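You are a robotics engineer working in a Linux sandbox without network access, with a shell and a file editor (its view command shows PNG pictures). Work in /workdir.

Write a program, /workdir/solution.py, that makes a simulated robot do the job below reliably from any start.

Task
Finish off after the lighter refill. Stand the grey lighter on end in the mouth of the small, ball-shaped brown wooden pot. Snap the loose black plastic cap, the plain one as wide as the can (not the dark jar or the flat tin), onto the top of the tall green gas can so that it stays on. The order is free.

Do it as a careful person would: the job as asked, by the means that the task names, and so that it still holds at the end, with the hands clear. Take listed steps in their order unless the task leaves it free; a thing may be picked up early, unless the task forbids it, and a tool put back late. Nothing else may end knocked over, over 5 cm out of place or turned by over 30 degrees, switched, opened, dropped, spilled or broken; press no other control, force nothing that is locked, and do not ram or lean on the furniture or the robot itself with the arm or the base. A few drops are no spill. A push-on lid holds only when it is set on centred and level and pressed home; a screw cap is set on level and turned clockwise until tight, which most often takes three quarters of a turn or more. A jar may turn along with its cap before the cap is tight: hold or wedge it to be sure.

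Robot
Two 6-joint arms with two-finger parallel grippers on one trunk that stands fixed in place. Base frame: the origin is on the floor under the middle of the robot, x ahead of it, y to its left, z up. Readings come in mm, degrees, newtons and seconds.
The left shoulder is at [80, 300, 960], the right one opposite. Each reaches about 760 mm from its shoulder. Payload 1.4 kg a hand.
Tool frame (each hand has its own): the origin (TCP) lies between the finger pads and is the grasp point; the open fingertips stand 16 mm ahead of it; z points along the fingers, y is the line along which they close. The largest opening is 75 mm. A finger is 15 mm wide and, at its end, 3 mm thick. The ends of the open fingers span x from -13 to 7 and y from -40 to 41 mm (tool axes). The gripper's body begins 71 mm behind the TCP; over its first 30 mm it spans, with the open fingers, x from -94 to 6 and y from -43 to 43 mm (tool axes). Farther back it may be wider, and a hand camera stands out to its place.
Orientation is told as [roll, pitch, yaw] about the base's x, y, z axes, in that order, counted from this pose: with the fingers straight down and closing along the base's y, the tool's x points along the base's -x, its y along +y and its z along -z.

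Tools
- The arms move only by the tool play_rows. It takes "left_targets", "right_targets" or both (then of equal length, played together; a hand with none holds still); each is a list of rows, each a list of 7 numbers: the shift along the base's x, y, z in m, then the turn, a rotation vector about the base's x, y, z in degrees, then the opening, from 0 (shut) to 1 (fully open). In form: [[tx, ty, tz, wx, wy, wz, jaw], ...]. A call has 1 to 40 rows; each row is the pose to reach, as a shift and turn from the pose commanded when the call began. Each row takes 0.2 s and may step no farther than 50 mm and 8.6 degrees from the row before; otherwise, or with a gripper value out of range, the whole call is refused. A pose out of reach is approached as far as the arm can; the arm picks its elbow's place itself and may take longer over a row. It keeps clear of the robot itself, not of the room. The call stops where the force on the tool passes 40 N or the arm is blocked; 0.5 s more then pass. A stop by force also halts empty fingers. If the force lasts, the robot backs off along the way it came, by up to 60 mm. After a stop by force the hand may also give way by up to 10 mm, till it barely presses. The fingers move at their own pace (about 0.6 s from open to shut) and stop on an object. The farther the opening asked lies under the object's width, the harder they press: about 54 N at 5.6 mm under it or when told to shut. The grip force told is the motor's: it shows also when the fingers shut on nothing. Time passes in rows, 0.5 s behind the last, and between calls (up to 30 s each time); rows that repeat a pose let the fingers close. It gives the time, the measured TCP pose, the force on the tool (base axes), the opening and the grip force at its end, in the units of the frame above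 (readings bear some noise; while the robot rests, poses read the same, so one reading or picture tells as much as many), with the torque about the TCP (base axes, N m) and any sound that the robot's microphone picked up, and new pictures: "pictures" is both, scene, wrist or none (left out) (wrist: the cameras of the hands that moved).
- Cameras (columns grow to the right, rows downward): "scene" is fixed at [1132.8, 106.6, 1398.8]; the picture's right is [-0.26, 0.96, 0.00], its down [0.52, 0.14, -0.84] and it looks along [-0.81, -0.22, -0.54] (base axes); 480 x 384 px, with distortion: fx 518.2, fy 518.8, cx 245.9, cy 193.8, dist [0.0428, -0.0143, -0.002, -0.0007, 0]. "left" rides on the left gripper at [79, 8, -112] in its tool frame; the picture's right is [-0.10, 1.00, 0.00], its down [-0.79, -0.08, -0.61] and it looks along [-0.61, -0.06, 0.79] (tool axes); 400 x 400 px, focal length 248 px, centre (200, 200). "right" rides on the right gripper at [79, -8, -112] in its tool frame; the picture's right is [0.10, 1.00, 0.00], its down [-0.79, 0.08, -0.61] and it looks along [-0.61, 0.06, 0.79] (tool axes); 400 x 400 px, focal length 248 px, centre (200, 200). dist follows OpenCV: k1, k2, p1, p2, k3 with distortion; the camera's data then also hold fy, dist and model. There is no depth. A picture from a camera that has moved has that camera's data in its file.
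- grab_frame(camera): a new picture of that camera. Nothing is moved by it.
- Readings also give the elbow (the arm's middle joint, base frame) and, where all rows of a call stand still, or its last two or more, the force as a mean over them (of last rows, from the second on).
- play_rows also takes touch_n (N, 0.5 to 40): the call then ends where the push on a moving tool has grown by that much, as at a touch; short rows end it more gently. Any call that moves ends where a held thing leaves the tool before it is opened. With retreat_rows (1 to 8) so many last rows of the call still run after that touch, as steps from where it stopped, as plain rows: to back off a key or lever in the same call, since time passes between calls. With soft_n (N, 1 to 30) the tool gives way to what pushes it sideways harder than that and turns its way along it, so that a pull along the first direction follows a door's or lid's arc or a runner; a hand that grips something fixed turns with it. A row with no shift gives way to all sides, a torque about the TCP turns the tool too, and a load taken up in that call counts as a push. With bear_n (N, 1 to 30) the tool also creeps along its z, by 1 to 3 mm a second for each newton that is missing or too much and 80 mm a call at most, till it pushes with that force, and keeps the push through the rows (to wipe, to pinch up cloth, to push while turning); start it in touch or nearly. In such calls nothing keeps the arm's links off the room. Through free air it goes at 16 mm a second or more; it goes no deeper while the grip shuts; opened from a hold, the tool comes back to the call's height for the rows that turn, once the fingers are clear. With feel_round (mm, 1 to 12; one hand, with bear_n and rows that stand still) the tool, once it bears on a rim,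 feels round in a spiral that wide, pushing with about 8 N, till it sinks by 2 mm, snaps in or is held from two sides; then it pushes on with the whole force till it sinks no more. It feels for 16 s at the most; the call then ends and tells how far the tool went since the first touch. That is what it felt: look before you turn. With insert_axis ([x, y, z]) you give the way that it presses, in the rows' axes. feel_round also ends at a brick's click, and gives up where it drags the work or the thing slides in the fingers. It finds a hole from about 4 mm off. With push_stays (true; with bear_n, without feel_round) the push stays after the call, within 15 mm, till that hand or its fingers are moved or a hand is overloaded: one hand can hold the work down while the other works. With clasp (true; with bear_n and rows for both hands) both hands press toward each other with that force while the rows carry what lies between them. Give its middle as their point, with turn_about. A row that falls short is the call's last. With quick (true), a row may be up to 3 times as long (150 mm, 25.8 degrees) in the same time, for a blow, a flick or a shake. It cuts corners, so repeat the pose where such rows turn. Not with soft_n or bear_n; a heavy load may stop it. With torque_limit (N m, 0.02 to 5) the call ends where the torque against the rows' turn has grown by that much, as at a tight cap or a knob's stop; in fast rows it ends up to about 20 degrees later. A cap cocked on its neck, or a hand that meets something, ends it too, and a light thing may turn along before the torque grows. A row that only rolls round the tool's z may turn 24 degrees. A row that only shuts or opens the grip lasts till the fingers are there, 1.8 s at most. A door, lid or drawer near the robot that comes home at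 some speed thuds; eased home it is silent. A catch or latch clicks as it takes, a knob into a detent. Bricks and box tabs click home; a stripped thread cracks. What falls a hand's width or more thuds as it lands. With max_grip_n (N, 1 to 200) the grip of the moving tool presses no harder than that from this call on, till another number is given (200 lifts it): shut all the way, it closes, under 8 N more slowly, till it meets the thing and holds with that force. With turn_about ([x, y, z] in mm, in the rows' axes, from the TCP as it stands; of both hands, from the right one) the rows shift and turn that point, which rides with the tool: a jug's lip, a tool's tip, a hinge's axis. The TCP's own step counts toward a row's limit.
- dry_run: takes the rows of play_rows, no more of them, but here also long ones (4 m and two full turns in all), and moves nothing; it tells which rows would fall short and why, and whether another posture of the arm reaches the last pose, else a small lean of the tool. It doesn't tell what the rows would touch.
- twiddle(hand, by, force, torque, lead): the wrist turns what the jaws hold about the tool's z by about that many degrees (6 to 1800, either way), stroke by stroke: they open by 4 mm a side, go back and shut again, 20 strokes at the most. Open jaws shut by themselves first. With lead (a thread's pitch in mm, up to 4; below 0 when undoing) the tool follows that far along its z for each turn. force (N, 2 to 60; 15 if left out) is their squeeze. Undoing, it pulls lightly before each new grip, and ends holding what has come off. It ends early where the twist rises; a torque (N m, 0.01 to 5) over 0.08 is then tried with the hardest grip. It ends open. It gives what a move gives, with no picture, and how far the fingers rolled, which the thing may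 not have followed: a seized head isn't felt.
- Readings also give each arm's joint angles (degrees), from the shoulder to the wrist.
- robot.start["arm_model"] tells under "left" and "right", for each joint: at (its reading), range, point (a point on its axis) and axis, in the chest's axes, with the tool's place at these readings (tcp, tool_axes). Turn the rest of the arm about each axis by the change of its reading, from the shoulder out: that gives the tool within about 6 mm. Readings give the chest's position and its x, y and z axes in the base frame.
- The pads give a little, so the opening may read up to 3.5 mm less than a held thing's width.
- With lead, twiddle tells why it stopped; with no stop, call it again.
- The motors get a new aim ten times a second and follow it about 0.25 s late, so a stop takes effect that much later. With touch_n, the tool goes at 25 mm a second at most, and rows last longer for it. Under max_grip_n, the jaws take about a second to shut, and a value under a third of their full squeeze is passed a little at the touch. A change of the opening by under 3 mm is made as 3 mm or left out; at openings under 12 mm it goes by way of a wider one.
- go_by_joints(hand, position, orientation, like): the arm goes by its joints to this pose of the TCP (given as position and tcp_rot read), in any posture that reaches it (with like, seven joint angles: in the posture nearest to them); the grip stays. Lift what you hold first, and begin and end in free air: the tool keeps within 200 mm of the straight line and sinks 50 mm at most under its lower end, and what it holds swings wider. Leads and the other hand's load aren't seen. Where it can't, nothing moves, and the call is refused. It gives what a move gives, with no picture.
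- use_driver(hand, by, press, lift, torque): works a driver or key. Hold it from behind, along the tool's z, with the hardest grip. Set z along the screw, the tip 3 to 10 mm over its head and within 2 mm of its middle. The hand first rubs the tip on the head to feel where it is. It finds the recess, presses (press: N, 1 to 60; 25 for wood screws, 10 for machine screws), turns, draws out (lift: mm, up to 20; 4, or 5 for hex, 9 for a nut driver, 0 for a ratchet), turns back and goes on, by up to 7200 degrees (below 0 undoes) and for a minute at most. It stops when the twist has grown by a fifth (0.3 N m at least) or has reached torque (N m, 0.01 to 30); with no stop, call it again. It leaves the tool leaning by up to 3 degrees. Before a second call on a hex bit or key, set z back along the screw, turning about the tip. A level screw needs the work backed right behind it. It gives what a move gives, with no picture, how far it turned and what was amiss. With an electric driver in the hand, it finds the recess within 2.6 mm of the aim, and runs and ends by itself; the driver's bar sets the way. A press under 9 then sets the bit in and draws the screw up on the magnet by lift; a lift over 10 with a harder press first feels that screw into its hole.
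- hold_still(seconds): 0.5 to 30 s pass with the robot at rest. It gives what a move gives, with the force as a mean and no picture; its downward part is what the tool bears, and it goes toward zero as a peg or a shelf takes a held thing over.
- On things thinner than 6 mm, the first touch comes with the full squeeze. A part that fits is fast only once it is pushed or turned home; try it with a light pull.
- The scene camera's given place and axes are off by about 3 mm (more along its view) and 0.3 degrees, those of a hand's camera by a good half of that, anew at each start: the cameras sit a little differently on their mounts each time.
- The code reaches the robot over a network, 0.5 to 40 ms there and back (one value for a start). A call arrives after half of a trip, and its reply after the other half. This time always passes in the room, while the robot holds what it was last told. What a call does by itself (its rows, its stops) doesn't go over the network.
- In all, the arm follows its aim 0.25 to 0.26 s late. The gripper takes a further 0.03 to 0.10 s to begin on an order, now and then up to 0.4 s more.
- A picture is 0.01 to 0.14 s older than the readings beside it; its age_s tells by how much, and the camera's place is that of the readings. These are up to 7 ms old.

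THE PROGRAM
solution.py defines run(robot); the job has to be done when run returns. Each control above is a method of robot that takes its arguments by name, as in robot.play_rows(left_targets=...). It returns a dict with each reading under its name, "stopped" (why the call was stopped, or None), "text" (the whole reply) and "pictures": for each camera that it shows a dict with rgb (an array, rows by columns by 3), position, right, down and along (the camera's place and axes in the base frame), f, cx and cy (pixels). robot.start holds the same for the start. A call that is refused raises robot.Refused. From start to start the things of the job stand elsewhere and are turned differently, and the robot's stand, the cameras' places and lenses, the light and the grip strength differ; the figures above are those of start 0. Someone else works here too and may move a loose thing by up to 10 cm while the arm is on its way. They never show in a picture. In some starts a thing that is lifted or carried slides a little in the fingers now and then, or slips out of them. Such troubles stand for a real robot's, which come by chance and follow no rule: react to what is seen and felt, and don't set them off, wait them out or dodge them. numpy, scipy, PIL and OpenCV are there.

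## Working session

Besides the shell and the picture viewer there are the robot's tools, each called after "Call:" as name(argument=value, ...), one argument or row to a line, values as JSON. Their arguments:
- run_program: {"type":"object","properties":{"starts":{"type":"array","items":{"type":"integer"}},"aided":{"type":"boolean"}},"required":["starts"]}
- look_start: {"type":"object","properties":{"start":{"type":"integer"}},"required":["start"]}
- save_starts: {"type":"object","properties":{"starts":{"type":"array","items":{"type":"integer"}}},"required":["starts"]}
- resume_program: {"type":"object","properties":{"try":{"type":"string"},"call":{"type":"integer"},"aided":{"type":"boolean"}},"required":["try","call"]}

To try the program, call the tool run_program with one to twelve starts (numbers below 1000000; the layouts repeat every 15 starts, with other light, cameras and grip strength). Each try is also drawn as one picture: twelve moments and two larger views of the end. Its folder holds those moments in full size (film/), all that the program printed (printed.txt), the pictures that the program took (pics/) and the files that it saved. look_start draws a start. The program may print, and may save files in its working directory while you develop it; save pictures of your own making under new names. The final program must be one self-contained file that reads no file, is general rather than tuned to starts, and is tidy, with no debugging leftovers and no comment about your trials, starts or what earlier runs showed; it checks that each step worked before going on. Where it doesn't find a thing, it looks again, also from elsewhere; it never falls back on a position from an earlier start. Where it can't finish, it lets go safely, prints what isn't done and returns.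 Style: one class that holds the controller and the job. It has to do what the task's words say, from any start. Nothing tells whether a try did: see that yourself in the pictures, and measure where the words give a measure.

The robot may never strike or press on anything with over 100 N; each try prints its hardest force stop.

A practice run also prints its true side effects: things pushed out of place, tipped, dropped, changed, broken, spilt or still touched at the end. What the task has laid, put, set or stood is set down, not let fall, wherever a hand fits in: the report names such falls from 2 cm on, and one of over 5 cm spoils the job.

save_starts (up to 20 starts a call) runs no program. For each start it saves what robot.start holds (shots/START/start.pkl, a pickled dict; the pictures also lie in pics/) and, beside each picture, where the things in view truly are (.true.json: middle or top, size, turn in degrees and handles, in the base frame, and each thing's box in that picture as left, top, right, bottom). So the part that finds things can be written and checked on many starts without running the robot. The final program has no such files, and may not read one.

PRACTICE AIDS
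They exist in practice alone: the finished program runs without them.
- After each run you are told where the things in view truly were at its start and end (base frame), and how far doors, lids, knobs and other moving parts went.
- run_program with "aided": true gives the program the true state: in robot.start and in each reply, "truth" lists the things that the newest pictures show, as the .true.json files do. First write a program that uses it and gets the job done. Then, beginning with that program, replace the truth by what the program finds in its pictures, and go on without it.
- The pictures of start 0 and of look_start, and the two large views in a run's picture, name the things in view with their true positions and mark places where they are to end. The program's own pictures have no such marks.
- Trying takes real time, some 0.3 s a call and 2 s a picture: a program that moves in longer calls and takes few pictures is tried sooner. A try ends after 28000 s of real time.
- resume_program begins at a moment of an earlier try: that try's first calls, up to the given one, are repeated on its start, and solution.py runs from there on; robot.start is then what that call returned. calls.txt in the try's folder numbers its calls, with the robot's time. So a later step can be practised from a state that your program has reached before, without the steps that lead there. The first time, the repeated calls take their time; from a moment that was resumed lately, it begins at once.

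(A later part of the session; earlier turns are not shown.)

View /workdir/v/right0.png

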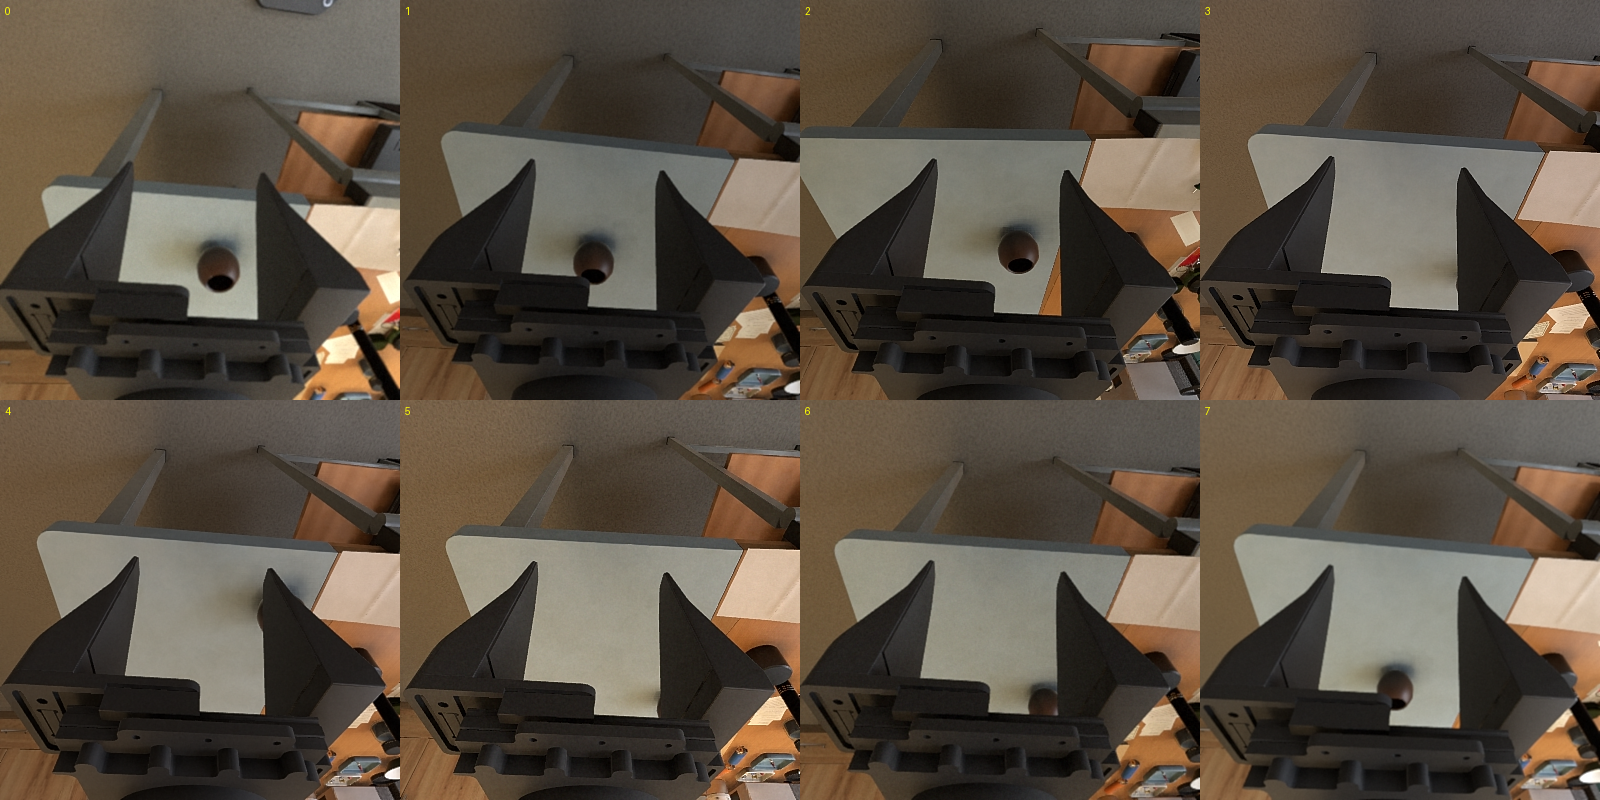

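```bash
cd /workdir; python3 -c "
from PIL import Image
im=Image.new('RGB',(1600,1200))
im.paste(Image.open('shots/10/pics/000_scene.png').crop((230,220,430,384)).resize((800,656),Image.BICUBIC),(0,0))
im.paste(Image.open('shots/13/pics/000_scene.png').crop((70,220,270,384)).resize((800,656),Image.BICUBIC),(800,0))
im.paste(Image.open('shots/13/pics/000_scene.png').crop((220,50,460,220)).resize((768,544),Image.BICUBIC),(0,656))
im.paste(Image.open('shots/12/pics/000_scene.png').crop((120,0,360,170)).resize((768,544),Image.BICUBIC),(800,656))
im.save('v/a.png')
"
mkdir -p dev; cat > dev/kin.py <<'E'
import numpy as np, pickle
from scipy.spatial.transform import Rotation as Rot
R0=np.diag([-1.,1,-1])
def rv(v): return Rot.from_rotvec(v).as_matrix()
def Rz(a): return rv([0,0,np.radians(a)])
def Ry(a): return rv([0,np.radians(a),0])
def Rx(a): return rv([np.radians(a),0,0])
def ori(yaw,pitch,lean=0): return Rz(yaw)@Rx(lean)@Ry(-pitch)@R0
def rpy(r): return Rot.from_euler('xyz',r,degrees=True).as_matrix()@R0
class Arm:
    def __init__(s,start,h):
        m=start['arm_model'][h]; k=[0,1,3,4,5,6]
        s.at=np.array(m['at'])[k]; s.rng=np.array(m['range'])[k]
        s.pt=np.array(m['point'])[k]+start['chest position']; s.ax=np.array(m['axis'])[k]
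        s.ax/=np.linalg.norm(s.ax,axis=1)[:,None]
        s.tcp=np.array(m['tcp'])+start['chest position']; s.R=np.array(m['tool_axes']).T
    def fk(s,q,full=False):
        R=np.eye(3); t=np.zeros(3); P=[];A=[]
        for i in range(6):
            P.append(R@s.pt[i]+t); A.append(R@s.ax[i])
            r=rv(s.ax[i]*np.radians(q[i]-s.at[i]))
            t=t+R@(s.pt[i]-r@s.pt[i]); R=R@r
        p=R@s.tcp+t
        if full: return p,R@s.R,np.array(P),np.array(A)
        return p,R@s.R
    def ik(s,p,R,q=None):
        q=s.at.copy() if q is None else np.array(q,float)
        for it in range(60):
            a,B,P,A=s.fk(q,True)
            e=np.r_[p-a,200*Rot.from_matrix(R@B.T).as_rotvec()]
            if np.linalg.norm(e)<0.05: break
            J=np.r_[np.cross(A,a-P).T,200*A.T]
            d=np.degrees(np.linalg.solve(J.T@J+100*np.eye(6),J.T@e))
            d*=min(1,20/np.abs(d).max())
            q=np.clip(q+d,s.rng[:,0],s.rng[:,1])
        return q,np.linalg.norm(e)
E
cat > dev/r1.py <<'E'
from kin import *
st=pickle.load(open('../shots/0/start.pkl','rb'))
A={h:Arm(st,h) for h in ('left','right')}
np.set_printoptions(precision=0,suppress=True)
def show(h,p,yaw,pitch,lean=0):
    q,e=A[h].ik(np.array(p,float),ori(yaw,pitch,lean)); print(h,p,yaw,pitch,lean,q,'OK' if e<1 else 'no %.0f'%e)
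print('lighter')
for p in ([478,45,778],[528,95,778],[528,45,778],[478,-5,778]):
  for h in A:
    for pit in (0,15,30,45): show(h,p,5,pit)
print('cap')
for p in ([600,-50,785],[650,0,785],[650,-50,785]):
    for pit in (30,40,50): show('right',p,np.degrees(np.arctan2(p[1]+300,p[0]-60)),pit)
print('can')
for p in ([499,113,990],[549,163,990],[549,113,990],[499,163,990]):
    for pit in (40,50,60,70): show('right',p,np.degrees(np.arctan2(p[1]+300,p[0]-60)),pit)
    for pit in (20,30,40): show('left',p,np.degrees(np.arctan2(p[1]-300,p[0]-60)),pit)
E
cd dev; python3 r1.py
```

```text
lighter
left [478, 45, 778] 5 0 0 [29. 74. 33. 73. 90. 34.] OK
left [478, 45, 778] 5 15 0 [31. 55. 69. 44. 99. 35.] OK
left [478, 45, 778] 5 30 0 [ 35.  46.  90.  21. 109.  36.] OK
left [478, 45, 778] 5 45 0 [ 38.  41. 105.  -3. 119.  34.] OK
right [478, 45, 778] 5 0 0 [37. 76. 29. 71. 90. 32.] no 35
right [478, 45, 778] 5 15 0 [40. 74. 32. 61. 98. 34.] OK
right [478, 45, 778] 5 30 0 [ 42.  57.  69.  30. 108.  34.] OK
right [478, 45, 778] 5 45 0 [ 45.  50.  89.   4. 117.  31.] OK
left [528, 95, 778] 5 0 0 [21. 80. 22. 77. 90. 27.] no 15
left [528, 95, 778] 5 15 0 [24. 61. 58. 48. 97. 28.] OK
left [528, 95, 778] 5 30 0 [ 26.  49.  84.  21. 105.  28.] OK
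left [528, 95, 778] 5 45 0 [ 29.  43. 102.  -5. 113.  26.] OK
right [528, 95, 778] 5 0 0 [38. 79. 25. 70. 90. 34.] no 91
right [528, 95, 778] 5 15 0 [40. 76. 31. 55. 99. 34.] no 46
right [528, 95, 778] 5 30 0 [ 43.  89.   4.  61. 108.  34.] no 11
right [528, 95, 778] 5 45 0 [ 45.  66.  57.  20. 117.  31.] OK
left [528, 45, 778] 5 0 0 [26. 80. 22. 76. 90. 31.] no 31
left [528, 45, 778] 5 15 0 [29. 69. 42. 56. 98. 33.] OK
left [528, 45, 778] 5 30 0 [ 31.  54.  74.  27. 107.  33.] OK
left [528, 45, 778] 5 45 0 [ 34.  48.  93.   2. 117.  30.] OK
right [528, 45, 778] 5 0 0 [34. 79. 23. 72. 90. 30.] no 69
right [528, 45, 778] 5 15 0 [36. 75. 30. 58. 98. 30.] no 24
right [528, 45, 778] 5 30 0 [ 39.  68.  47.  39. 106.  30.] OK
right [528, 45, 778] 5 45 0 [ 41.  57.  75.   9. 115.  28.] OK
left [478, -5, 778] 5 0 0 [33. 76. 29. 73. 90. 38.] no 14
left [478, -5, 778] 5 15 0 [ 36.  63.  53.  52. 100.  40.] OK
left [478, -5, 778] 5 30 0 [ 40.  52.  77.  28. 111.  41.] OK
left [478, -5, 778] 5 45 0 [ 43.  47.  94.   6. 122.  38.] OK
right [478, -5, 778] 5 0 0 [33. 76. 29. 73. 90. 28.] no 14
right [478, -5, 778] 5 15 0 [35. 61. 58. 48. 97. 29.] OK
right [478, -5, 778] 5 30 0 [ 38.  49.  83.  22. 106.  29.] OK
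right [478, -5, 778] 5 45 0 [ 41.  44. 101.  -4. 115.  27.] OK
cap
right [600, -50, 785] 24.842389105455187 30 0 [25. 68. 46. 36. 90.  0.] OK
right [600, -50, 785] 24.842389105455187 40 0 [25. 58. 70. 12. 90.  0.] OK
right [600, -50, 785] 24.842389105455187 50 0 [25. 53. 85. -9. 90.  0.] OK
right [650, 0, 785] 26.952178931228943 30 0 [27. 81. 22. 45. 90.  0.] no 38
right [650, 0, 785] 26.952178931228943 40 0 [27. 84. 18. 37. 90.  0.] no 5
right [650, 0, 785] 26.952178931228943 50 0 [27. 69. 53.  8. 90.  0.] OK
right [650, -50, 785] 22.963773059854553 30 0 [23. 80. 22. 46. 90.  0.] no 22
right [650, -50, 785] 22.963773059854553 40 0 [23. 72. 41. 26. 90.  0.] OK
right [650, -50, 785] 22.963773059854553 50 0 [23. 63. 65.  1. 90.  0.] OK
can
right [499, 113, 990] 43.25207969534887 40 0 [43. 62. 14. 63. 90.  0.] no 3
right [499, 113, 990] 43.25207969534887 50 0 [43. 42. 57. 31. 90.  0.] OK
right [499, 113, 990] 43.25207969534887 60 0 [43. 34. 77.  9. 90.  0.] OK
right [499, 113, 990] 43.25207969534887 70 0 [ 43.  30.  91. -11.  90.   0.] OK
left [499, 113, 990] -23.072458016221937 20 0 [23. 41. 46. 73. 90. -0.] OK
left [499, 113, 990] -23.072458016221937 30 0 [23. 28. 70. 52. 90. -0.] OK
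left [499, 113, 990] -23.072458016221937 40 0 [23. 19. 87. 34. 90. -0.] OK
right [549, 163, 990] 43.435588179610384 40 0 [43. 59. 28. 48. 90.  0.] no 53
right [549, 163, 990] 43.435588179610384 50 0 [43. 60. 28. 40. 90.  0.] no 22
right [549, 163, 990] 43.435588179610384 60 0 [43. 56. 39. 25. 90.  0.] OK
right [549, 163, 990] 43.435588179610384 70 0 [43. 47. 63. -0. 90.  0.] OK
left [549, 163, 990] -15.650938171267217 20 0 [16. 57. 18. 85. 90. -0.] no 6
left [549, 163, 990] -15.650938171267217 30 0 [16. 37. 56. 57. 90. -0.] OK
left [549, 163, 990] -15.650938171267217 40 0 [16. 26. 77. 37. 90. -0.] OK
right [549, 113, 990] 40.18379338868833 40 0 [40. 57. 28. 52. 90.  0.] no 30
right [549, 113, 990] 40.18379338868833 50 0 [40. 58. 27. 45. 90.  0.] OK
right [549, 113, 990] 40.18379338868833 60 0 [40. 43. 61. 15. 90.  0.] OK
right [549, 113, 990] 40.18379338868833 70 0 [40. 38. 78. -6. 90.  0.] OK
left [549, 113, 990] -20.927508292618104 20 0 [21. 64.  4. 88. 90. -0.] no 15
left [549, 113, 990] -20.927508292618104 30 0 [21. 42. 47. 61. 90. -0.] OK
left [549, 113, 990] -20.927508292618104 40 0 [21. 30. 71. 39. 90. -0.] OK
right [499, 163, 990] 46.52414006719763 40 0 [47. 69.  4. 65. 90.  0.] no 30
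right [499, 163, 990] 46.52414006719763 50 0 [47. 57. 30. 43. 90.  0.] OK
right [499, 163, 990] 46.52414006719763 60 0 [47. 43. 62. 15. 90.  0.] OK
right [499, 163, 990] 46.52414006719763 70 0 [47. 38. 79. -6. 90.  0.] OK
left [499, 163, 990] -17.331727667800788 20 0 [17. 35. 56. 69. 90. -0.] OK
left [499, 163, 990] -17.331727667800788 30 0 [17. 24. 76. 50. 90. -0.] OK
left [499, 163, 990] -17.331727667800788 40 0 [17. 15. 92. 33. 90. -0.] OK
```

View /workdir/v/a.png

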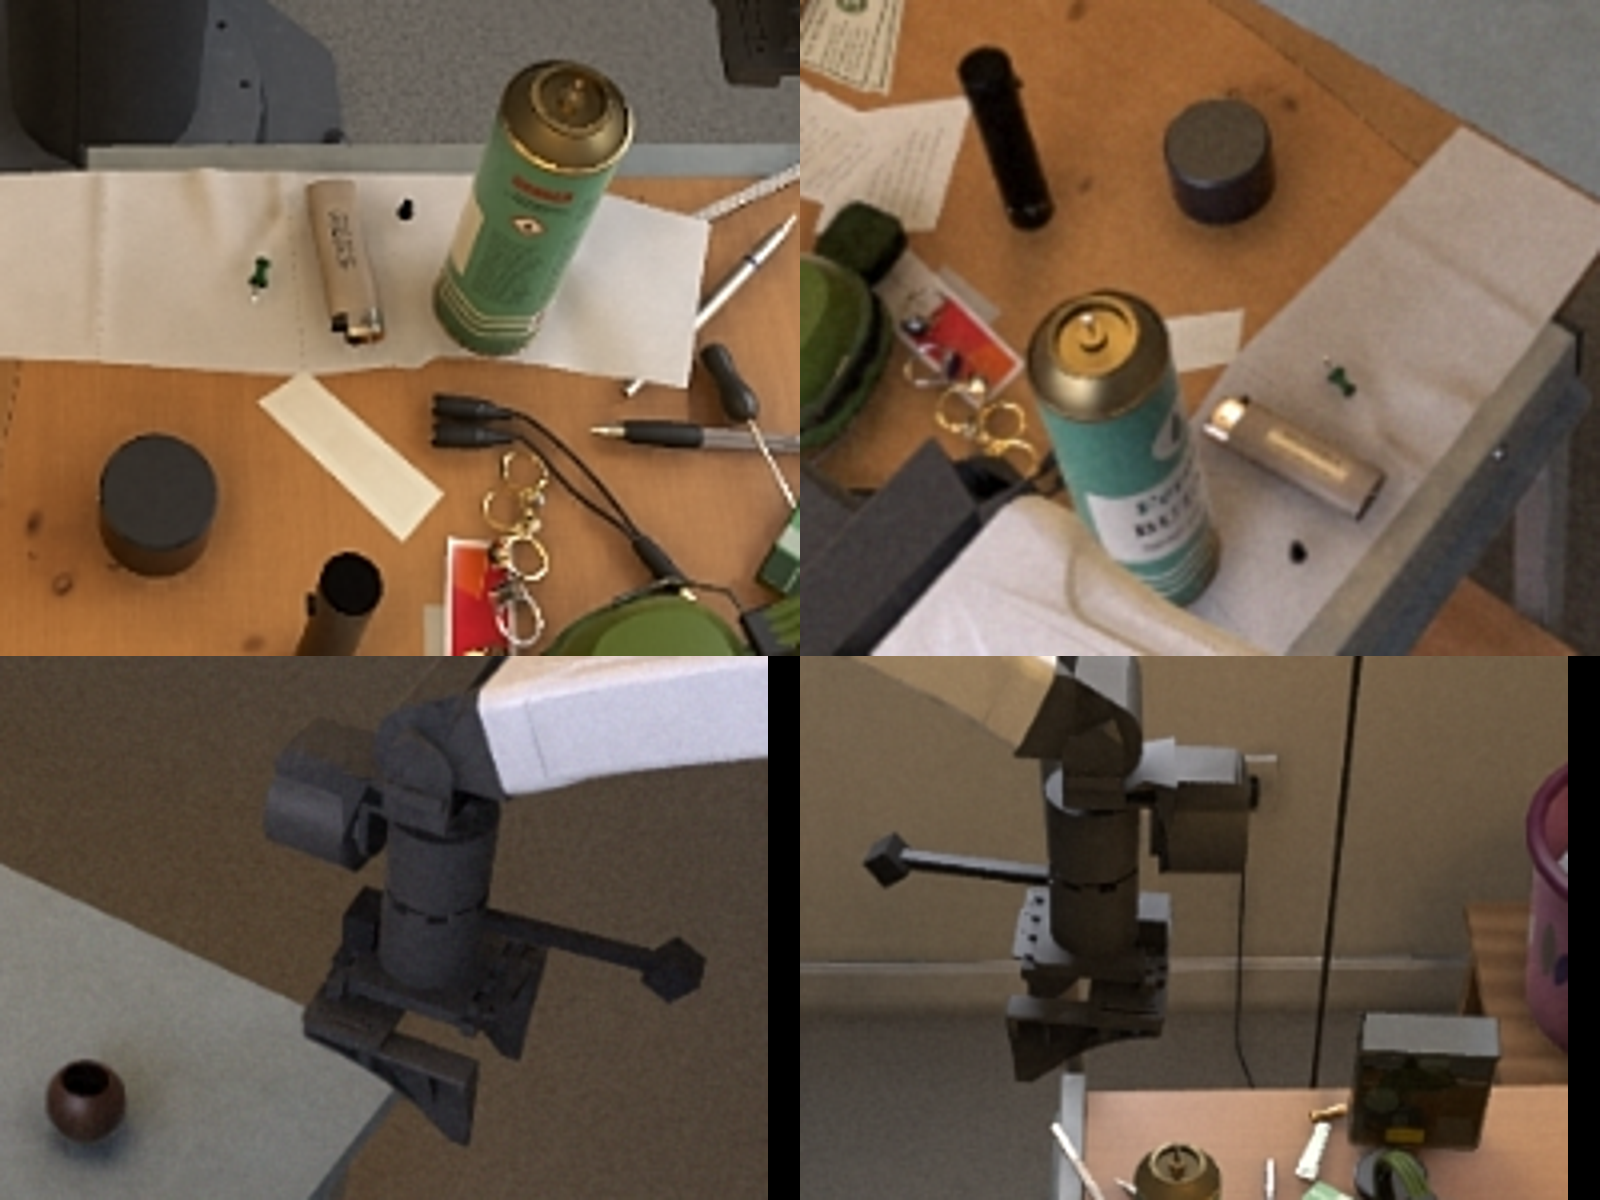

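```bash
cd /workdir; cat > dev/base.py <<'E'
import time
class X:
    def __init__(s,robot):
        s.r=robot; s.last=robot.start; s.arm={h:Arm(robot.start,h) for h in ('left','right')}
        s.jaw={'left':1.,'right':1.}; s.log=[]; s.truth={}
        s.note(robot.start)
    def note(s,o,tag=''):
        s.last=o
        tr=o.get('truth')
        if tr:
            for t in (tr['things'] if isinstance(tr,dict) else tr): s.truth[t['name']]=t
        s.log.append((tag,o)); return o
    def pose(s,h): return np.array(s.last[h+'_position']),rpy(s.last[h+'_tcp_rot'])
    def T(s,n): return np.array(s.truth[n]['centre'],float)
    def rel(s,h,d,w=(0,0,0),jaw=None,step=40,hold=0,**k):
        d=np.array(d,float);w=np.array(w,float)
        if jaw is not None: s.jaw[h]=jaw
        n=max(1,int(np.ceil(max(np.linalg.norm(d)/step,np.linalg.norm(w)/7))))
        rows=[[*(d*(i+1)/n/1000),*(w*(i+1)/n),s.jaw[h]] for i in range(n)]
        rows+=rows[-1:]*hold
        o=s.note(s.r.play_rows(**{h+'_targets':rows},**k))
        if o['stopped']: print('STOP',o['stopped'])
        return o
    def go(s,h,p,R,n=1,**k):
        for i in range(n):
            a,B=s.pose(h)
            s.rel(h,np.array(p)-a,Rot.from_matrix(R@B.T).as_rotvec(degrees=True),**k)
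            a,B=s.pose(h)
            print('go',h,np.round(p),'err',np.round(a-p,1),np.round(Rot.from_matrix(B@R.T).as_rotvec(degrees=True),1),'F',s.last[h+'_force'],s.last[h+'_joint angles'])
    def pic(s,c,tag=''):
        return s.note(s.r.grab_frame(camera=c),tag)
    def save(s): pickle.dump(s.log,open('log.pkl','wb'))
E
cat > dev/e1.py <<'E'
def run(robot):
    x=X(robot)
    print(type(robot.start.get('truth')), [k for k in robot.start])
    L=x.T('pocket lighter'); C=x.T('butane can'); P=x.T('small wooden pot'); K=C+[101,-163,0];K[2]=778
    h='right'
    x.go(h,[400,-297,1000],ori(0,0),2)
    print(x.last['text'])
    o=x.pic(h); print(o['text']); print(o.keys())
    x.go(h,[470,-150,1000],ori(20,15),2); x.pic(h)
    x.go(h,[540,-100,950],ori(20,20),2); x.pic(h)
    x.go(h,K+[-40,-20,110],ori(25,35),2); x.pic(h)
    x.go(h,K+[-40,-20,70],ori(25,45),2); x.pic(h); x.pic('scene')
    for ax in range(3):
        for d in (1,1,1,1,1,1,-1,-1,-1,-1,-1,-1,-1,-1):
            a,B=x.pose(h); x.rel(h,np.eye(3)[ax]*d); b,B2=x.pose(h)
            print('step',ax,d,np.round(b-a,1),np.round(Rot.from_matrix(B2@B.T).as_rotvec(degrees=True),1),x.last[h+'_force'])
    x.go(h,L+[-10,-80,170],ori(20,25),2); x.pic(h)
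    x.go(h,L+[0,-40,100],ori(20,30),2); x.pic(h)
    x.go(h,L+[0,-20,50],ori(15,40,10),2); x.pic(h); x.pic('scene')
    x.go(h,L+[-20,-80,170],ori(20,30),1)
    x.go(h,C+[-70,-70,130],ori(43,55),2); x.pic(h)
    x.go(h,C+[0,0,140],ori(43,55),2); x.pic(h); x.pic('scene')
    x.go(h,[450,-200,1000],ori(10,30),1)
    x.go(h,P+[-40,0,120],ori(0,40),2); x.pic(h)
    x.go(h,P+[0,0,95],ori(0,55),2); x.pic(h); x.pic('scene')
    x.save()
E
cat dev/kin.py dev/base.py dev/e1.py > solution.py
```

```text
(no output)
```

Call:
run_program(
  starts=[3],
  aided=true,
)

```text
start 3: the program crashed; ended at 2 s after 3 calls; force stops 0; side effects: none; picture: runs/003_start3/film.png
truly, at the start (base frame, mm): pocket lighter middle [478.0, 45.0, 768.0], turned -85.0 degrees; small wooden pot middle [635.0, -175.0, 784.0], turned -178.0 degrees; butane can middle [499.0, 113.0, 857.0], turned -75.0 degrees; square file middle [433.0, 267.0, 763.0], turned -65.0 degrees; mechanical pencil middle [499.0, 219.0, 764.0], turned -48.0 degrees; steel micro spatula middle [465.0, 155.0, 762.0], turned 6.0 degrees; stubby screwdriver middle [562.0, 221.0, 770.0], turned 14.0 degrees; ballpoint pen middle [566.0, 215.0, 765.0], turned -94.0 degrees; clipper lever middle [604.0, 291.0, 767.0], turned to -0.0 degrees (shut 0.0, open 360.0); nail clipper middle [605.0, 293.0, 765.0], turned -109.0 degrees; brass spacer middle [618.0, 331.0, 764.0], turned 16.0 degrees; thick filling nozzle middle [450.0, 78.0, 767.0], turned 0.0 degrees; chewing gum pack middle [617.0, 234.0, 764.0], turned -39.0 degrees; splitter lead middle [580.0, 142.0, 764.0]; splitter lead middle [588.0, 138.0, 764.0]; splitter socket middle [552.0, 97.0, 765.0], turned 82.0 degrees
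truly, at the end (base frame, mm): pocket lighter middle [478.0, 45.0, 768.0], turned -85.0 degrees; small wooden pot middle [635.0, -175.0, 784.0], turned -178.0 degrees; butane can middle [499.0, 113.0, 857.0], turned -75.0 degrees; square file middle [433.0, 267.0, 763.0], turned -65.0 degrees; mechanical pencil middle [499.0, 219.0, 764.0], turned -48.0 degrees; steel micro spatula middle [465.0, 155.0, 762.0], turned 6.0 degrees; stubby screwdriver middle [562.0, 221.0, 770.0], turned 14.0 degrees; ballpoint pen middle [566.0, 215.0, 765.0], turned -94.0 degrees; clipper lever middle [604.0, 291.0, 767.0], turned to -0.0 degrees (shut 0.0, open 360.0); nail clipper middle [605.0, 293.0, 765.0], turned -109.0 degrees; brass spacer middle [618.0, 331.0, 764.0], turned 16.0 degrees; thick filling nozzle middle [450.0, 78.0, 767.0], turned 0.0 degrees; chewing gum pack middle [617.0, 234.0, 764.0], turned -39.0 degrees; splitter lead middle [580.0, 142.0, 764.0]; splitter lead middle [588.0, 138.0, 764.0]; splitter socket middle [552.0, 97.0, 765.0], turned 82.0 degrees
truly, parts that move: clipper lever turns from 0 (shut) to 360 (open) degrees: -0 at the start, -0 to -0 on the way, -0 at the end
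<class 'list'> ['stopped', 'text', 't', 'left_position', 'left_tcp_rot', 'left_force', 'left_wrist_torque', 'left_grip_width', 'left_grip_force', 'left_joint angles', 'left_elbow', 'right_position', 'right_tcp_rot', 'right_force', 'right_wrist_torque', 'right_grip_width', 'right_grip_force', 'right_joint angles', 'right_elbow', 'chest position', 'chest axes', 'truth', 'pictures', 'arm_model']
go right [ 400 -297 1000] err [-1.5 -1.8  2.6] [ 0.  -0.2  0. ] F [-6.8, 0.2, -3.8] [0.2, 25.5, 0.0, 68.1, 86.3, 90.0, 0.2]
go right [ 400 -297 1000] err [-0.7 -0.2  0.4] [-0.1  0.1  0.1] F [-9.0, -0.7, -3.5] [0.5, 25.9, 0.0, 68.1, 86.2, 90.1, 0.4]
t: 1.9
left_position: [398.7, 299.6, 884.9]
left_tcp_rot: [-0.3, -0.4, -0.2]
left_force: [-0.2, -0.9, -0.4]
left_wrist_torque: [0.01, -0.01, 0.0]
left_grip_width: 74.9
left_grip_force: 0.1
left_joint angles: [-0.1, 26.7, 0.0, 93.2, 59.6, 89.7, -0.3]
left_elbow: [199.1, 300.0, 1196.1]
right_position: [399.3, -297.2, 1000.4]
right_tcp_rot: [-0.1, 0.1, 0.1]
right_force: [-9.0, -0.7, -3.5]
right_wrist_torque: [0.06, -0.03, 0.03]
right_grip_width: 74.9
right_grip_force: 0.1
right_joint angles: [0.5, 25.9, 0.0, 68.1, 86.2, 90.1, 0.4]
right_elbow: [194.8, -299.2, 1198.1]
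right joints allow a turn about the tool's z of: [120.0, -120.0]
chest position: [0.1, 0.1, 960.0]
chest axes: [[1.0, 0.0, 0.0], [0.0, 1.0, 0.0], [0.0, 0.0, 1.0]]
taken
dict_keys(['stopped', 'text', 'taken', 'truth', 'pictures'])
Traceback (most recent call last):
  File "solution.py", line 77, in run
    x.go(h,[470,-150,1000],ori(20,15),2); x.pic(h)
    ~~~~^^^^^^^^^^^^^^^^^^^^^^^^^^^^^^^^
  File "solution.py", line 62, in go
    a,B=s.pose(h)
        ~~~~~~^^^
  File "solution.py", line 49, in pose
    def pose(s,h): return np.array(s.last[h+'_position']),rpy(s.last[h+'_tcp_rot'])
                                   ~~~~~~^^^^^^^^^^^^^^^
KeyError: 'right_position'
```

```bash
cd /workdir; python3 - <<'E'
s=open('dev/base.py').read()
s=s.replace("        s.last=o\n","        if 'left_position' in o: s.last=o\n        else: o={**s.last,**o}\n")
open('dev/base.py','w').write(s)
s=open('dev/e1.py').read()
s=s.replace("    print(x.last['text'])\n","").replace("print(o['text']); print(o.keys())","").replace("    print(type(robot.start.get('truth')), [k for k in robot.start])\n","")
open('dev/e1.py','w').write(s)
E
cat dev/kin.py dev/base.py dev/e1.py > solution.py
```

```text
(no output)
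```

Call:
run_program(
  starts=[3],
  aided=true,
)

```text
start 3: the program ran to its end; ended at 59 s after 84 calls; force stops 0; side effects: none; picture: runs/004_start3/film.png
truly, at the start (base frame, mm): pocket lighter middle [478.0, 45.0, 768.0], turned -85.0 degrees; small wooden pot middle [635.0, -175.0, 784.0], turned -178.0 degrees; butane can middle [499.0, 113.0, 857.0], turned -75.0 degrees; square file middle [433.0, 267.0, 763.0], turned -65.0 degrees; mechanical pencil middle [499.0, 219.0, 764.0], turned -48.0 degrees; steel micro spatula middle [465.0, 155.0, 762.0], turned 6.0 degrees; stubby screwdriver middle [562.0, 221.0, 770.0], turned 14.0 degrees; ballpoint pen middle [566.0, 215.0, 765.0], turned -94.0 degrees; clipper lever middle [604.0, 291.0, 767.0], turned to -0.0 degrees (shut 0.0, open 360.0); nail clipper middle [605.0, 293.0, 765.0], turned -109.0 degrees; brass spacer middle [618.0, 331.0, 764.0], turned 16.0 degrees; thick filling nozzle middle [450.0, 78.0, 767.0], turned 0.0 degrees; chewing gum pack middle [617.0, 234.0, 764.0], turned -39.0 degrees; splitter lead middle [580.0, 142.0, 764.0]; splitter lead middle [588.0, 138.0, 764.0]; splitter socket middle [552.0, 97.0, 765.0], turned 82.0 degrees
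truly, at the end (base frame, mm): pocket lighter middle [478.0, 45.0, 768.0], turned -85.0 degrees; small wooden pot middle [635.0, -175.0, 784.0], turned -178.0 degrees; butane can middle [499.0, 113.0, 857.0], turned -75.0 degrees; square file middle [433.0, 267.0, 763.0], turned -65.0 degrees; can cap middle [600.0, -50.0, 778.0], turned 0.0 degrees; mechanical pencil middle [499.0, 219.0, 764.0], turned -48.0 degrees; torch tail cap middle [665.0, 17.0, 872.0], turned -90.0 degrees; steel micro spatula middle [465.0, 155.0, 762.0], turned 6.0 degrees; stubby screwdriver middle [562.0, 221.0, 770.0], turned 14.0 degrees; pocket torch middle [665.0, 17.0, 812.0], turned -90.0 degrees; ballpoint pen middle [566.0, 215.0, 765.0], turned -94.0 degrees; clipper lever middle [604.0, 291.0, 767.0], turned to -0.0 degrees (shut 0.0, open 360.0); nail clipper middle [605.0, 293.0, 765.0], turned -109.0 degrees; brass spacer middle [618.0, 331.0, 764.0], turned 16.0 degrees; wrapped plaster middle [569.0, 40.0, 760.0], its own corners [[546.0, -1.0, 760.0], [611.0, 59.0, 760.0], [611.0, 59.0, 760.0], [531.0, 23.0, 761.0]], 100% lying open; thick filling nozzle middle [450.0, 78.0, 767.0], turned 0.0 degrees
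truly, parts that move: clipper lever turns from 0 (shut) to 360 (open) degrees: -0 at the start, -0 to -0 on the way, -0 at the end; gas lever slides from 0 (shut) to 3 (open) mm: -0 at the start, -0 to -0 on the way, -0 at the end; spark wheel turns from 0 (shut) to 360 (open) degrees: 0 at the start, 0 to 0 on the way, 0 at the end; torch button slides from 0 (shut) to 2 (open) mm: -0 at the start, -0 to -0 on the way, -0 at the end; valve stem slides from 0 (shut) to 2 (open) mm: -0 at the start, -0 to -0 on the way, -0 at the end
-0.3 -0.1  1.3] [ 0.  -0.1  0. ] [1.5, 0.3, -2.0]
step 2 -1 [-0.2  0.  -0.1] [-0.   0.1 -0. ] [-0.9, 0.0, -1.8]
step 2 -1 [0.1 0.1 0. ] [0. 0. 0.] [0.1, -0.5, -0.9]
step 2 -1 [0. 0. 0.] [0. 0. 0.] [0.1, -0.7, -0.4]
step 2 -1 [ 0.  -0.1  0. ] [0. 0. 0.] [-0.8, -0.1, -0.9]
step 2 -1 [ 0.3 -0.4  0. ] [0. 0. 0.] [0.6, 0.9, -0.8]
step 2 -1 [0.  0.7 0.1] [ 0.  -0.1  0. ] [-1.6, -0.4, 0.0]
step 2 -1 [ 0.6 -0.3  0. ] [ 0.  -0.1 -0. ] [1.0, 0.8, 0.6]
step 2 -1 [ 0.7 -0.1  0.6] [ 0.1 -0.3 -0. ] [3.0, 1.9, 0.4]
go right [468. -35. 938.] err [ 1.2 -2.5  2.8] [ 0.5 -0.6  0. ] F [-7.0, -5.1, -2.5] [33.5, 34.8, 0.0, 69.0, 51.1, 95.6, 12.3]
go right [468. -35. 938.] err [-0.4 -0.2  1.7] [ 0.4 -0.2  0.2] F [-4.0, -3.5, -1.5] [33.8, 35.2, 0.0, 68.5, 51.5, 95.5, 12.4]
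go right [478.   5. 868.] err [0.6 0.7 3.5] [0.  0.1 0. ] F [0.8, -0.4, 1.6] [37.6, 41.2, 0.0, 75.4, 34.6, 98.6, 15.4]
go right [478.   5. 868.] err [ 0.   0.5 -0.7] [0.  0.1 0.1] F [-2.5, -2.8, 1.6] [37.6, 41.3, 0.0, 76.2, 33.8, 98.6, 15.4]
go right [478.  25. 818.] err [ 1.4  0.2 -5.7] [-0.7 -0.  -0.7] F [2.1, 1.1, 0.1] [38.5, 41.2, 0.0, 95.2, 3.7, 98.6, 24.5]
go right [478.  25. 818.] err [-1.7 -1.1 -7.9] [-0.7  0.6 -0.4] F [6.5, 4.5, -2.9] [38.5, 41.1, 0.0, 95.6, 3.8, 98.1, 24.4]
go right [458. -35. 938.] err [-2.2  0.9 -3.2] [0.3 0.7 0.5] F [-5.8, -4.0, -3.9] [35.0, 28.9, 0.0, 80.6, 41.8, 96.6, 13.0]
go right [429.  43. 987.] err [ 4.3 -0.3  5.8] [ 0.4 -0.2 -0.5] F [3.8, 2.7, 1.1] [42.5, 14.7, 0.0, 100.5, 9.5, 89.8, 0.1]
go right [429.  43. 987.] err [-0.4  0.7  1.2] [0.2 0.  0.1] F [3.9, 2.3, 0.7] [42.9, 14.4, 0.0, 101.7, 8.9, 89.7, 0.0]
go right [499. 113. 997.] err [-1.5  0.7  6.7] [ 0.8 -0.7  0.4] F [-7.0, -8.8, -3.4] [43.3, 36.1, 0.0, 67.5, 20.5, 89.9, 0.1]
go right [499. 113. 997.] err [-0.7  0.3 -0.5] [0.1 0.1 0.1] F [-4.9, -4.2, -2.9] [43.3, 36.9, 0.0, 67.0, 21.1, 90.2, 0.3]
go right [ 450 -200 1000] err [ 2.   2.6 -5.3] [-0.3  0.7  0. ] F [5.8, 2.2, 2.0] [15.3, 11.8, 0.0, 90.2, 48.7, 92.7, 4.5]
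go right [ 595. -175.  904.] err [-6.1  0.9  4.2] [-0.2  0.3  0.8] F [-0.7, -1.3, 0.0] [15.4, 37.2, 0.0, 77.6, 26.4, 99.5, 11.2]
go right [ 595. -175.  904.] err [-0.8 -0.7 -1.7] [-0.2  0.  -0.1] F [-5.8, -1.9, -0.1] [15.1, 38.5, 0.0, 77.0, 25.6, 99.8, 11.7]
go right [ 635. -175.  879.] err [5.  0.  5.7] [ 1.  -0.9 -0.2] F [2.2, 1.5, 0.7] [14.8, 40.7, 0.0, 87.3, -3.0, 101.9, 9.4]
go right [ 635. -175.  879.] err [ 0.6 -1.5 -0.8] [-0.2 -0.3 -0.2] F [-5.4, -1.5, 1.5] [15.0, 40.7, 0.0, 88.3, -3.4, 102.5, 8.7]
```

```bash
cd /workdir; ls runs/004_start3 runs/004_start3/pics | head -40 | tr '\n' ' '; head -46 runs/004_start3/printed.txt; cat > dev/mont.py <<'E'
import sys,glob,os
from PIL import Image, ImageDraw
def mont(files,out,cols=4,scale=1):
    ims=[Image.open(f).convert('RGB') for f in files]
    w=int(max(i.width for i in ims)*scale);h=int(400*scale)
    im=Image.new('RGB',(w*cols,h*((len(ims)+cols-1)//cols)))
    for k,(a,f) in enumerate(zip(ims,files)):
        a=a.resize((int(a.width*scale),int(a.height*scale)),Image.BICUBIC)
        ImageDraw.Draw(a).text((3,3),os.path.basename(f),fill='yellow'); im.paste(a,(k%cols*w,k//cols*h))
    im.save(out)
if __name__=='__main__':
    mont(sys.argv[3:],'/workdir/v/a.png',int(sys.argv[1]),float(sys.argv[2]))
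E
python3 dev/mont.py 4 1.2 $(ls runs/004_start3/pics/*right.png | tail -12)
```

```text
runs/004_start3: calls.txt film film.png log.pkl pics printed.txt solution.py  runs/004_start3/pics: 000_left.json 000_left.png 000_right.json 000_right.png 000_scene.json 000_scene.png 003_right.json 003_right.png 006_right.json 006_right.png 010_right.json 010_right.png 013_right.json 013_right.png 016_right.json 016_right.png 017_scene.json 017_scene.png 068_right.json 068_right.png 071_right.json 071_right.png 075_right.json 075_right.png 076_scene.json 076_scene.png 080_right.json 080_right.png 084_right.json 084_right.png go right [ 400 -297 1000] err [-1.5 -1.8  2.6] [ 0.  -0.2  0. ] F [-6.8, 0.2, -3.8] [0.2, 25.5, 0.0, 68.1, 86.3, 90.0, 0.2]
go right [ 400 -297 1000] err [-0.7 -0.2  0.4] [-0.1  0.1  0.1] F [-9.0, -0.7, -3.5] [0.5, 25.9, 0.0, 68.1, 86.2, 90.1, 0.4]
go right [ 470 -150 1000] err [-2.9  0.9 -2.1] [ 0.1  0.3 -0.4] F [-10.5, -3.9, -5.9] [20.2, 35.2, 0.0, 53.5, 76.6, 89.9, 0.7]
go right [ 470 -150 1000] err [ 3.1  2.4 -0.4] [ 0.1 -0.3  0. ] F [-10.2, -3.1, -4.6] [20.3, 36.6, 0.0, 50.9, 77.2, 90.1, 0.2]
go right [ 540 -100  950] err [ 1.6 -1.1  1.1] [ 0.4 -0.2  0.4] F [-9.9, -4.6, -2.8] [22.4, 58.4, 0.0, 23.6, 77.7, 90.4, 2.0]
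go right [ 540 -100  950] err [ 0.  -0.3 -4.2] [-0.4  0.4 -0. ] F [5.5, 1.0, 1.2] [22.7, 58.5, 0.0, 24.6, 77.4, 91.2, 2.5]
go right [560. -70. 888.] err [ 1.4 -1.7 -5.8] [-0.6  0.5 -0.7] F [7.8, 2.6, 0.0] [24.6, 44.1, 0.0, 69.8, 31.9, 90.4, 0.0]
go right [560. -70. 888.] err [0.9 0.2 0.9] [ 0.   0.1 -0. ] F [4.9, 2.9, 0.0] [24.6, 43.3, 0.0, 69.9, 31.9, 89.8, -0.2]
go right [560. -70. 848.] err [-1.1 -0.6 -0.1] [-0.1  0.2  0.4] F [6.0, 2.4, -1.2] [24.6, 39.2, 0.0, 91.7, 4.3, 89.5, -0.7]
go right [560. -70. 848.] err [-1.6 -0.3 -0.5] [-0.1  0.2  0.4] F [3.5, 1.0, -1.0] [24.7, 39.1, 0.0, 91.9, 4.2, 89.6, -0.6]
step 0 1 [0.1 0.  0. ] [ 0.  -0.  -0.1] [-0.1, -0.3, -2.0]
step 0 1 [ 0.1 -0.2  0.1] [0. 0. 0.] [0.3, -0.2, -1.7]
step 0 1 [0.1 0.5 0.2] [0. 0. 0.] [-6.1, -2.4, -1.1]
step 0 1 [ 0.7 -0.4  0.7] [ 0.  -0.1  0. ] [-1.6, -1.0, -1.3]
step 0 1 [2.  1.2 2.7] [ 0.2 -0.4  0. ] [-1.5, -2.0, -0.5]
step 0 1 [ 0.4 -0.8 -0.1] [ 0.  -0.1 -0.1] [-2.1, -0.8, -0.7]
step 0 -1 [-0.2  0.4  0.2] [ 0.  -0.   0.1] [-1.0, -0.7, -1.5]
step 0 -1 [ 0.2 -0.3  0.1] [-0.   0.  -0.1] [-1.2, -0.3, -1.2]
step 0 -1 [-0.2  0.9  0.2] [ 0.  -0.   0.1] [2.4, 1.0, -1.1]
step 0 -1 [-0.5  0.  -0.5] [0. 0. 0.] [4.9, 1.8, -0.8]
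step 0 -1 [-1.2 -0.7 -1.4] [-0.1  0.2 -0. ] [3.6, 0.6, -0.2]
step 0 -1 [-1.  -0.4 -0.7] [-0.1  0.2  0. ] [-0.8, -0.4, -0.4]
step 0 -1 [-0.2  0.3  0.3] [ 0.  -0.1 -0. ] [4.6, 1.4, -1.0]
step 0 -1 [-1.2 -0.2  0.5] [0. 0. 0.] [4.2, 1.3, -1.1]
step 1 1 [-0.3  0.7 -0.1] [0. 0. 0.] [3.9, 2.2, -1.1]
step 1 1 [-0.1  0.3  0.3] [0. 0. 0.] [0.9, -0.3, -1.9]
step 1 1 [-1.   2.4  0. ] [0.1 0.  0.1] [0.7, -0.5, -2.7]
step 1 1 [ 0.   0.  -0.1] [0. 0. 0.] [0.6, -0.1, -1.1]
step 1 1 [-1.   1.7 -0.3] [0. 0. 0.] [-1.0, -2.4, -1.0]
step 1 1 [-0.2  0.5  0.2] [0.1 0.  0.1] [-0.8, 0.1, -1.8]
step 1 -1 [ 0.1 -0.1 -0.1] [0. 0. 0.] [-1.6, -1.1, -0.4]
step 1 -1 [ 0.1 -0.2  0.2] [0. 0. 0.] [1.2, 0.4, -1.2]
step 1 -1 [ 0.2 -0.5  0.1] [0. 0. 0.] [2.3, 0.8, -0.7]
step 1 -1 [ 0.5 -0.7  0.2] [ 0.  -0.1 -0.1] [4.7, 2.3, -1.2]
step 1 -1 [ 0.2 -0.8 -0.3] [-0.   0.1 -0.1] [1.6, 0.7, -0.2]
step 1 -1 [ 0.  -0.2  0. ] [0. 0. 0.] [3.8, 2.4, 0.4]
step 1 -1 [-0.2 -0.4 -0.2] [0. 0. 0.] [4.9, 2.8, -0.4]
step 1 -1 [ 0.4 -1.4 -0.1] [-0.1 -0.  -0.1] [4.0, 2.5, -1.1]
step 2 1 [-0.9 -0.5 -0.1] [-0.   0.1  0. ] [2.3, 2.0, 0.6]
step 2 1 [ 0.  -0.2  1.3] [ 0.  -0.1 -0. ] [5.2, 2.0, -1.0]
step 2 1 [ 0.1 -0.1  0.2] [0. 0. 0.] [2.8, 2.7, -1.5]
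step 2 1 [0.  0.1 0.4] [0. 0. 0.] [2.0, 2.1, -1.4]
step 2 1 [0. 0. 0.] [0. 0. 0.] [2.2, 2.0, -1.7]
step 2 1 [-0.3 -0.1  1.3] [ 0.  -0.1  0. ] [1.5, 0.3, -2.0]
step 2 -1 [-0.2  0.  -0.1] [-0.   0.1 -0. ] [-0.9, 0.0, -1.8]
step 2 -1 [0.1 0.1 0. ] [0. 0. 0.] [0.1, -0.5, -0.9]
```

View /workdir/v/a.png

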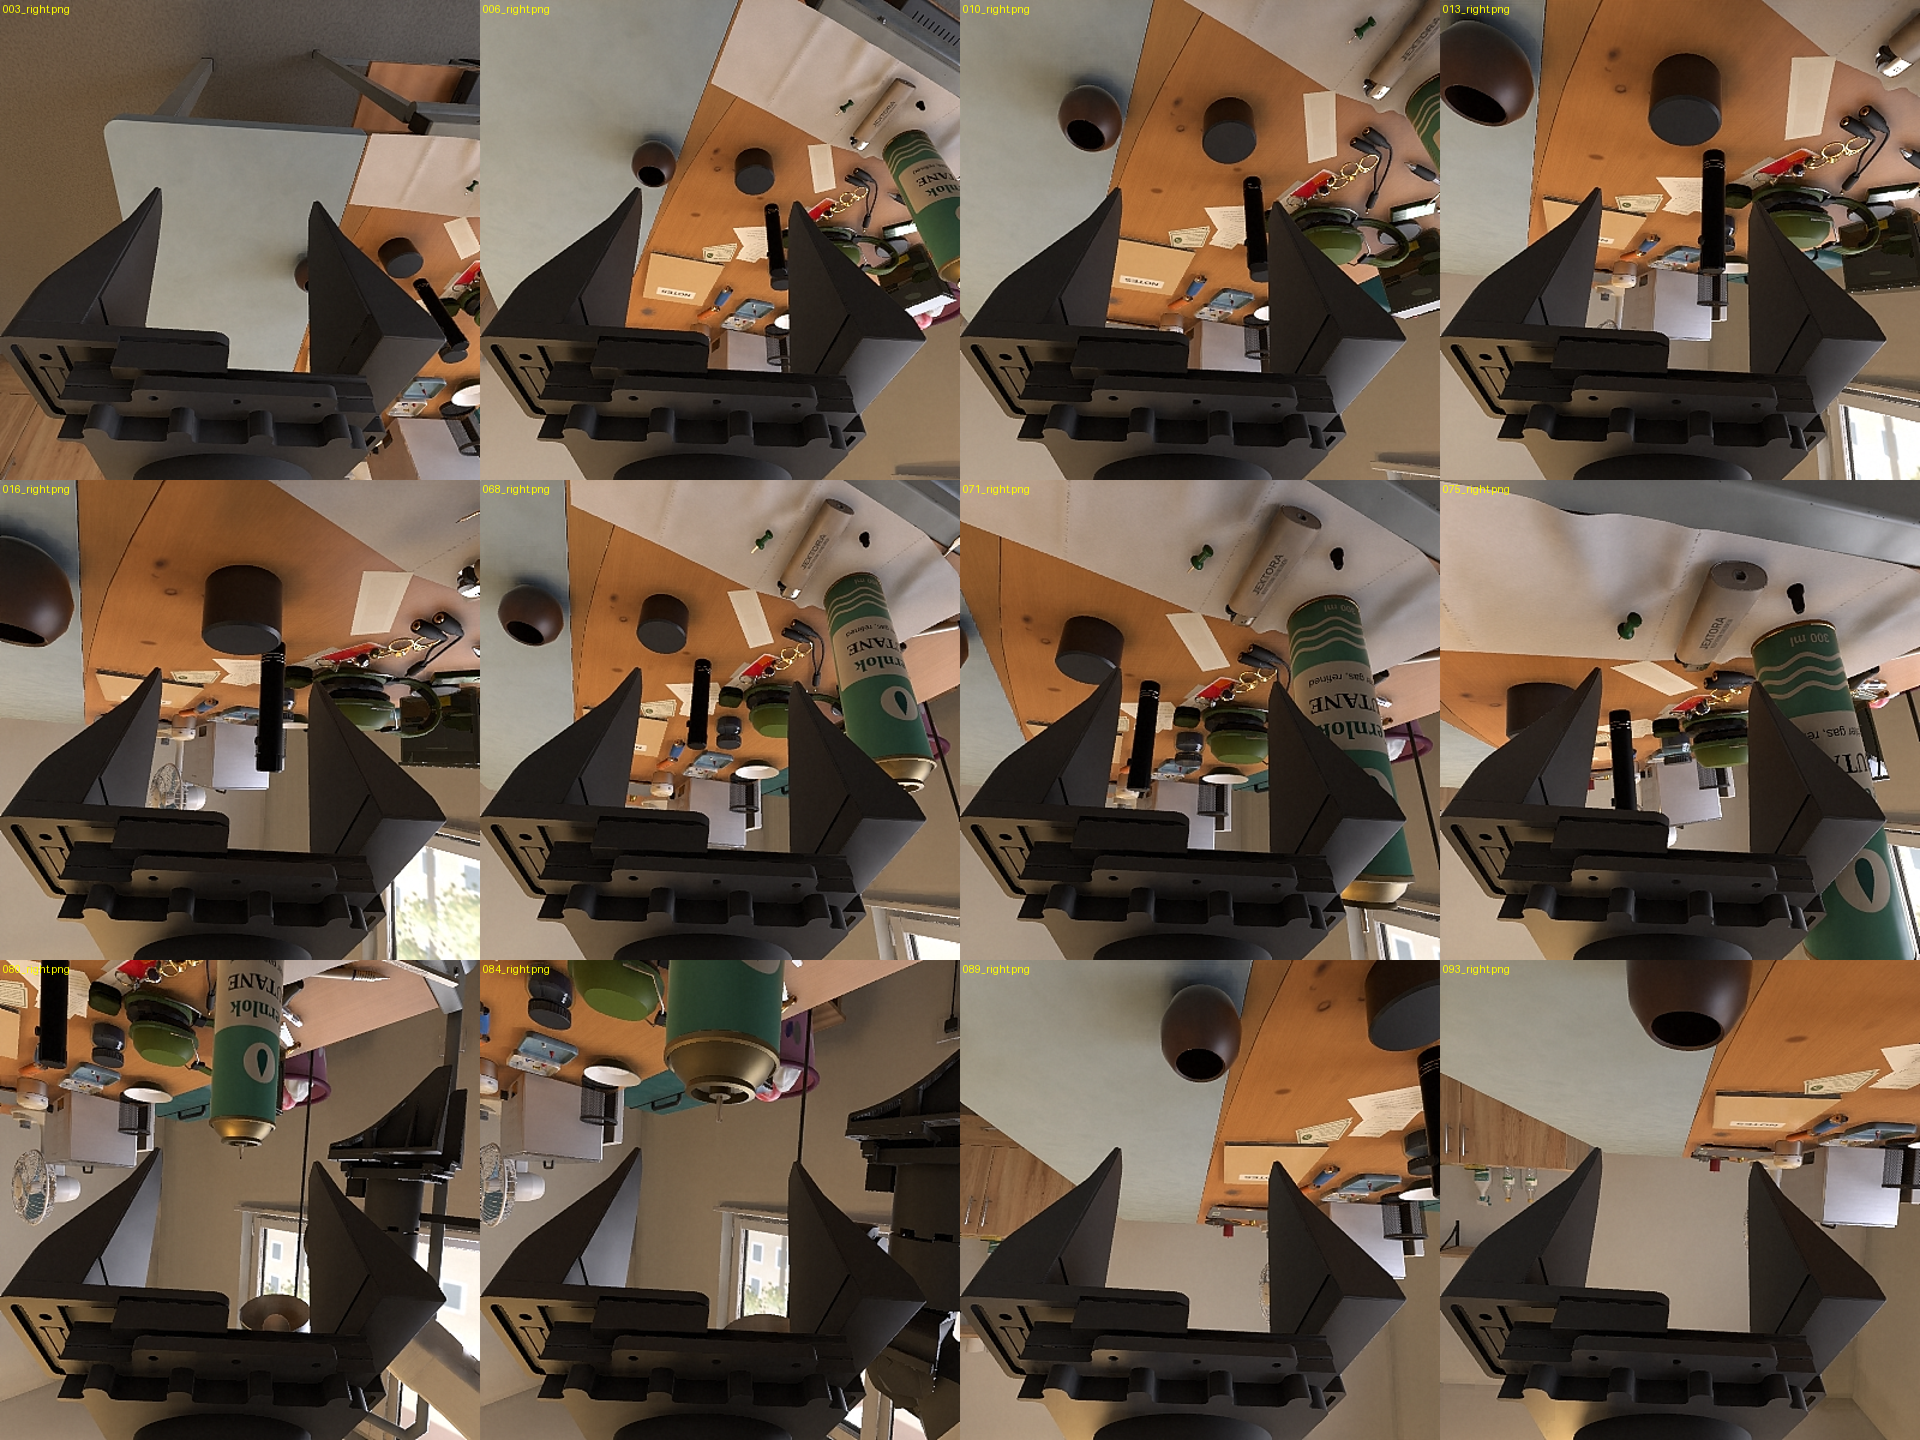

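```bash
cd /workdir/dev; cat > pnp.py <<'E'
from kin import *
import sys
from scipy.optimize import least_squares
np.set_printoptions(precision=1,suppress=True,linewidth=200)
def cam(p): return np.array(p['position']),np.array([p['right'],p['down'],p['along']]).T
log=pickle.load(open(sys.argv[1],'rb'))
for tag,o in log:
    if 'pictures' in o and o['pictures'] and 'right' in o['pictures']:
        print(o['t'],[(t['name'],t.get('box'),t['centre'],t.get('size')) for t in o['truth'] if 'box' in t][:12] if o['t']>3 and o['t']<6 else len(o['truth']))
p=log[0][1]['pictures']['right']; c,R=cam(p); o=log[0][1]
B=rpy(o['right_tcp_rot']); print(B.T@(c-o['right_position'])); np.set_printoptions(precision=4); print((B.T@R).T)
E
python3 pnp.py ../runs/004_start3/log.pkl
```

```text
0.0 16
1.9 16
4.2 []
6.5 16
8.4 16
10.1 16
43.4 16
45.3 16
47.2 16
50.9 16
52.9 16
57.4 16
59.3 16
[  79.2   -6.9 -111.5]
[[ 0.0978  0.9953  0.0029]
 [-0.7865  0.079  -0.6126]
 [-0.6099  0.0576  0.7904]]
```

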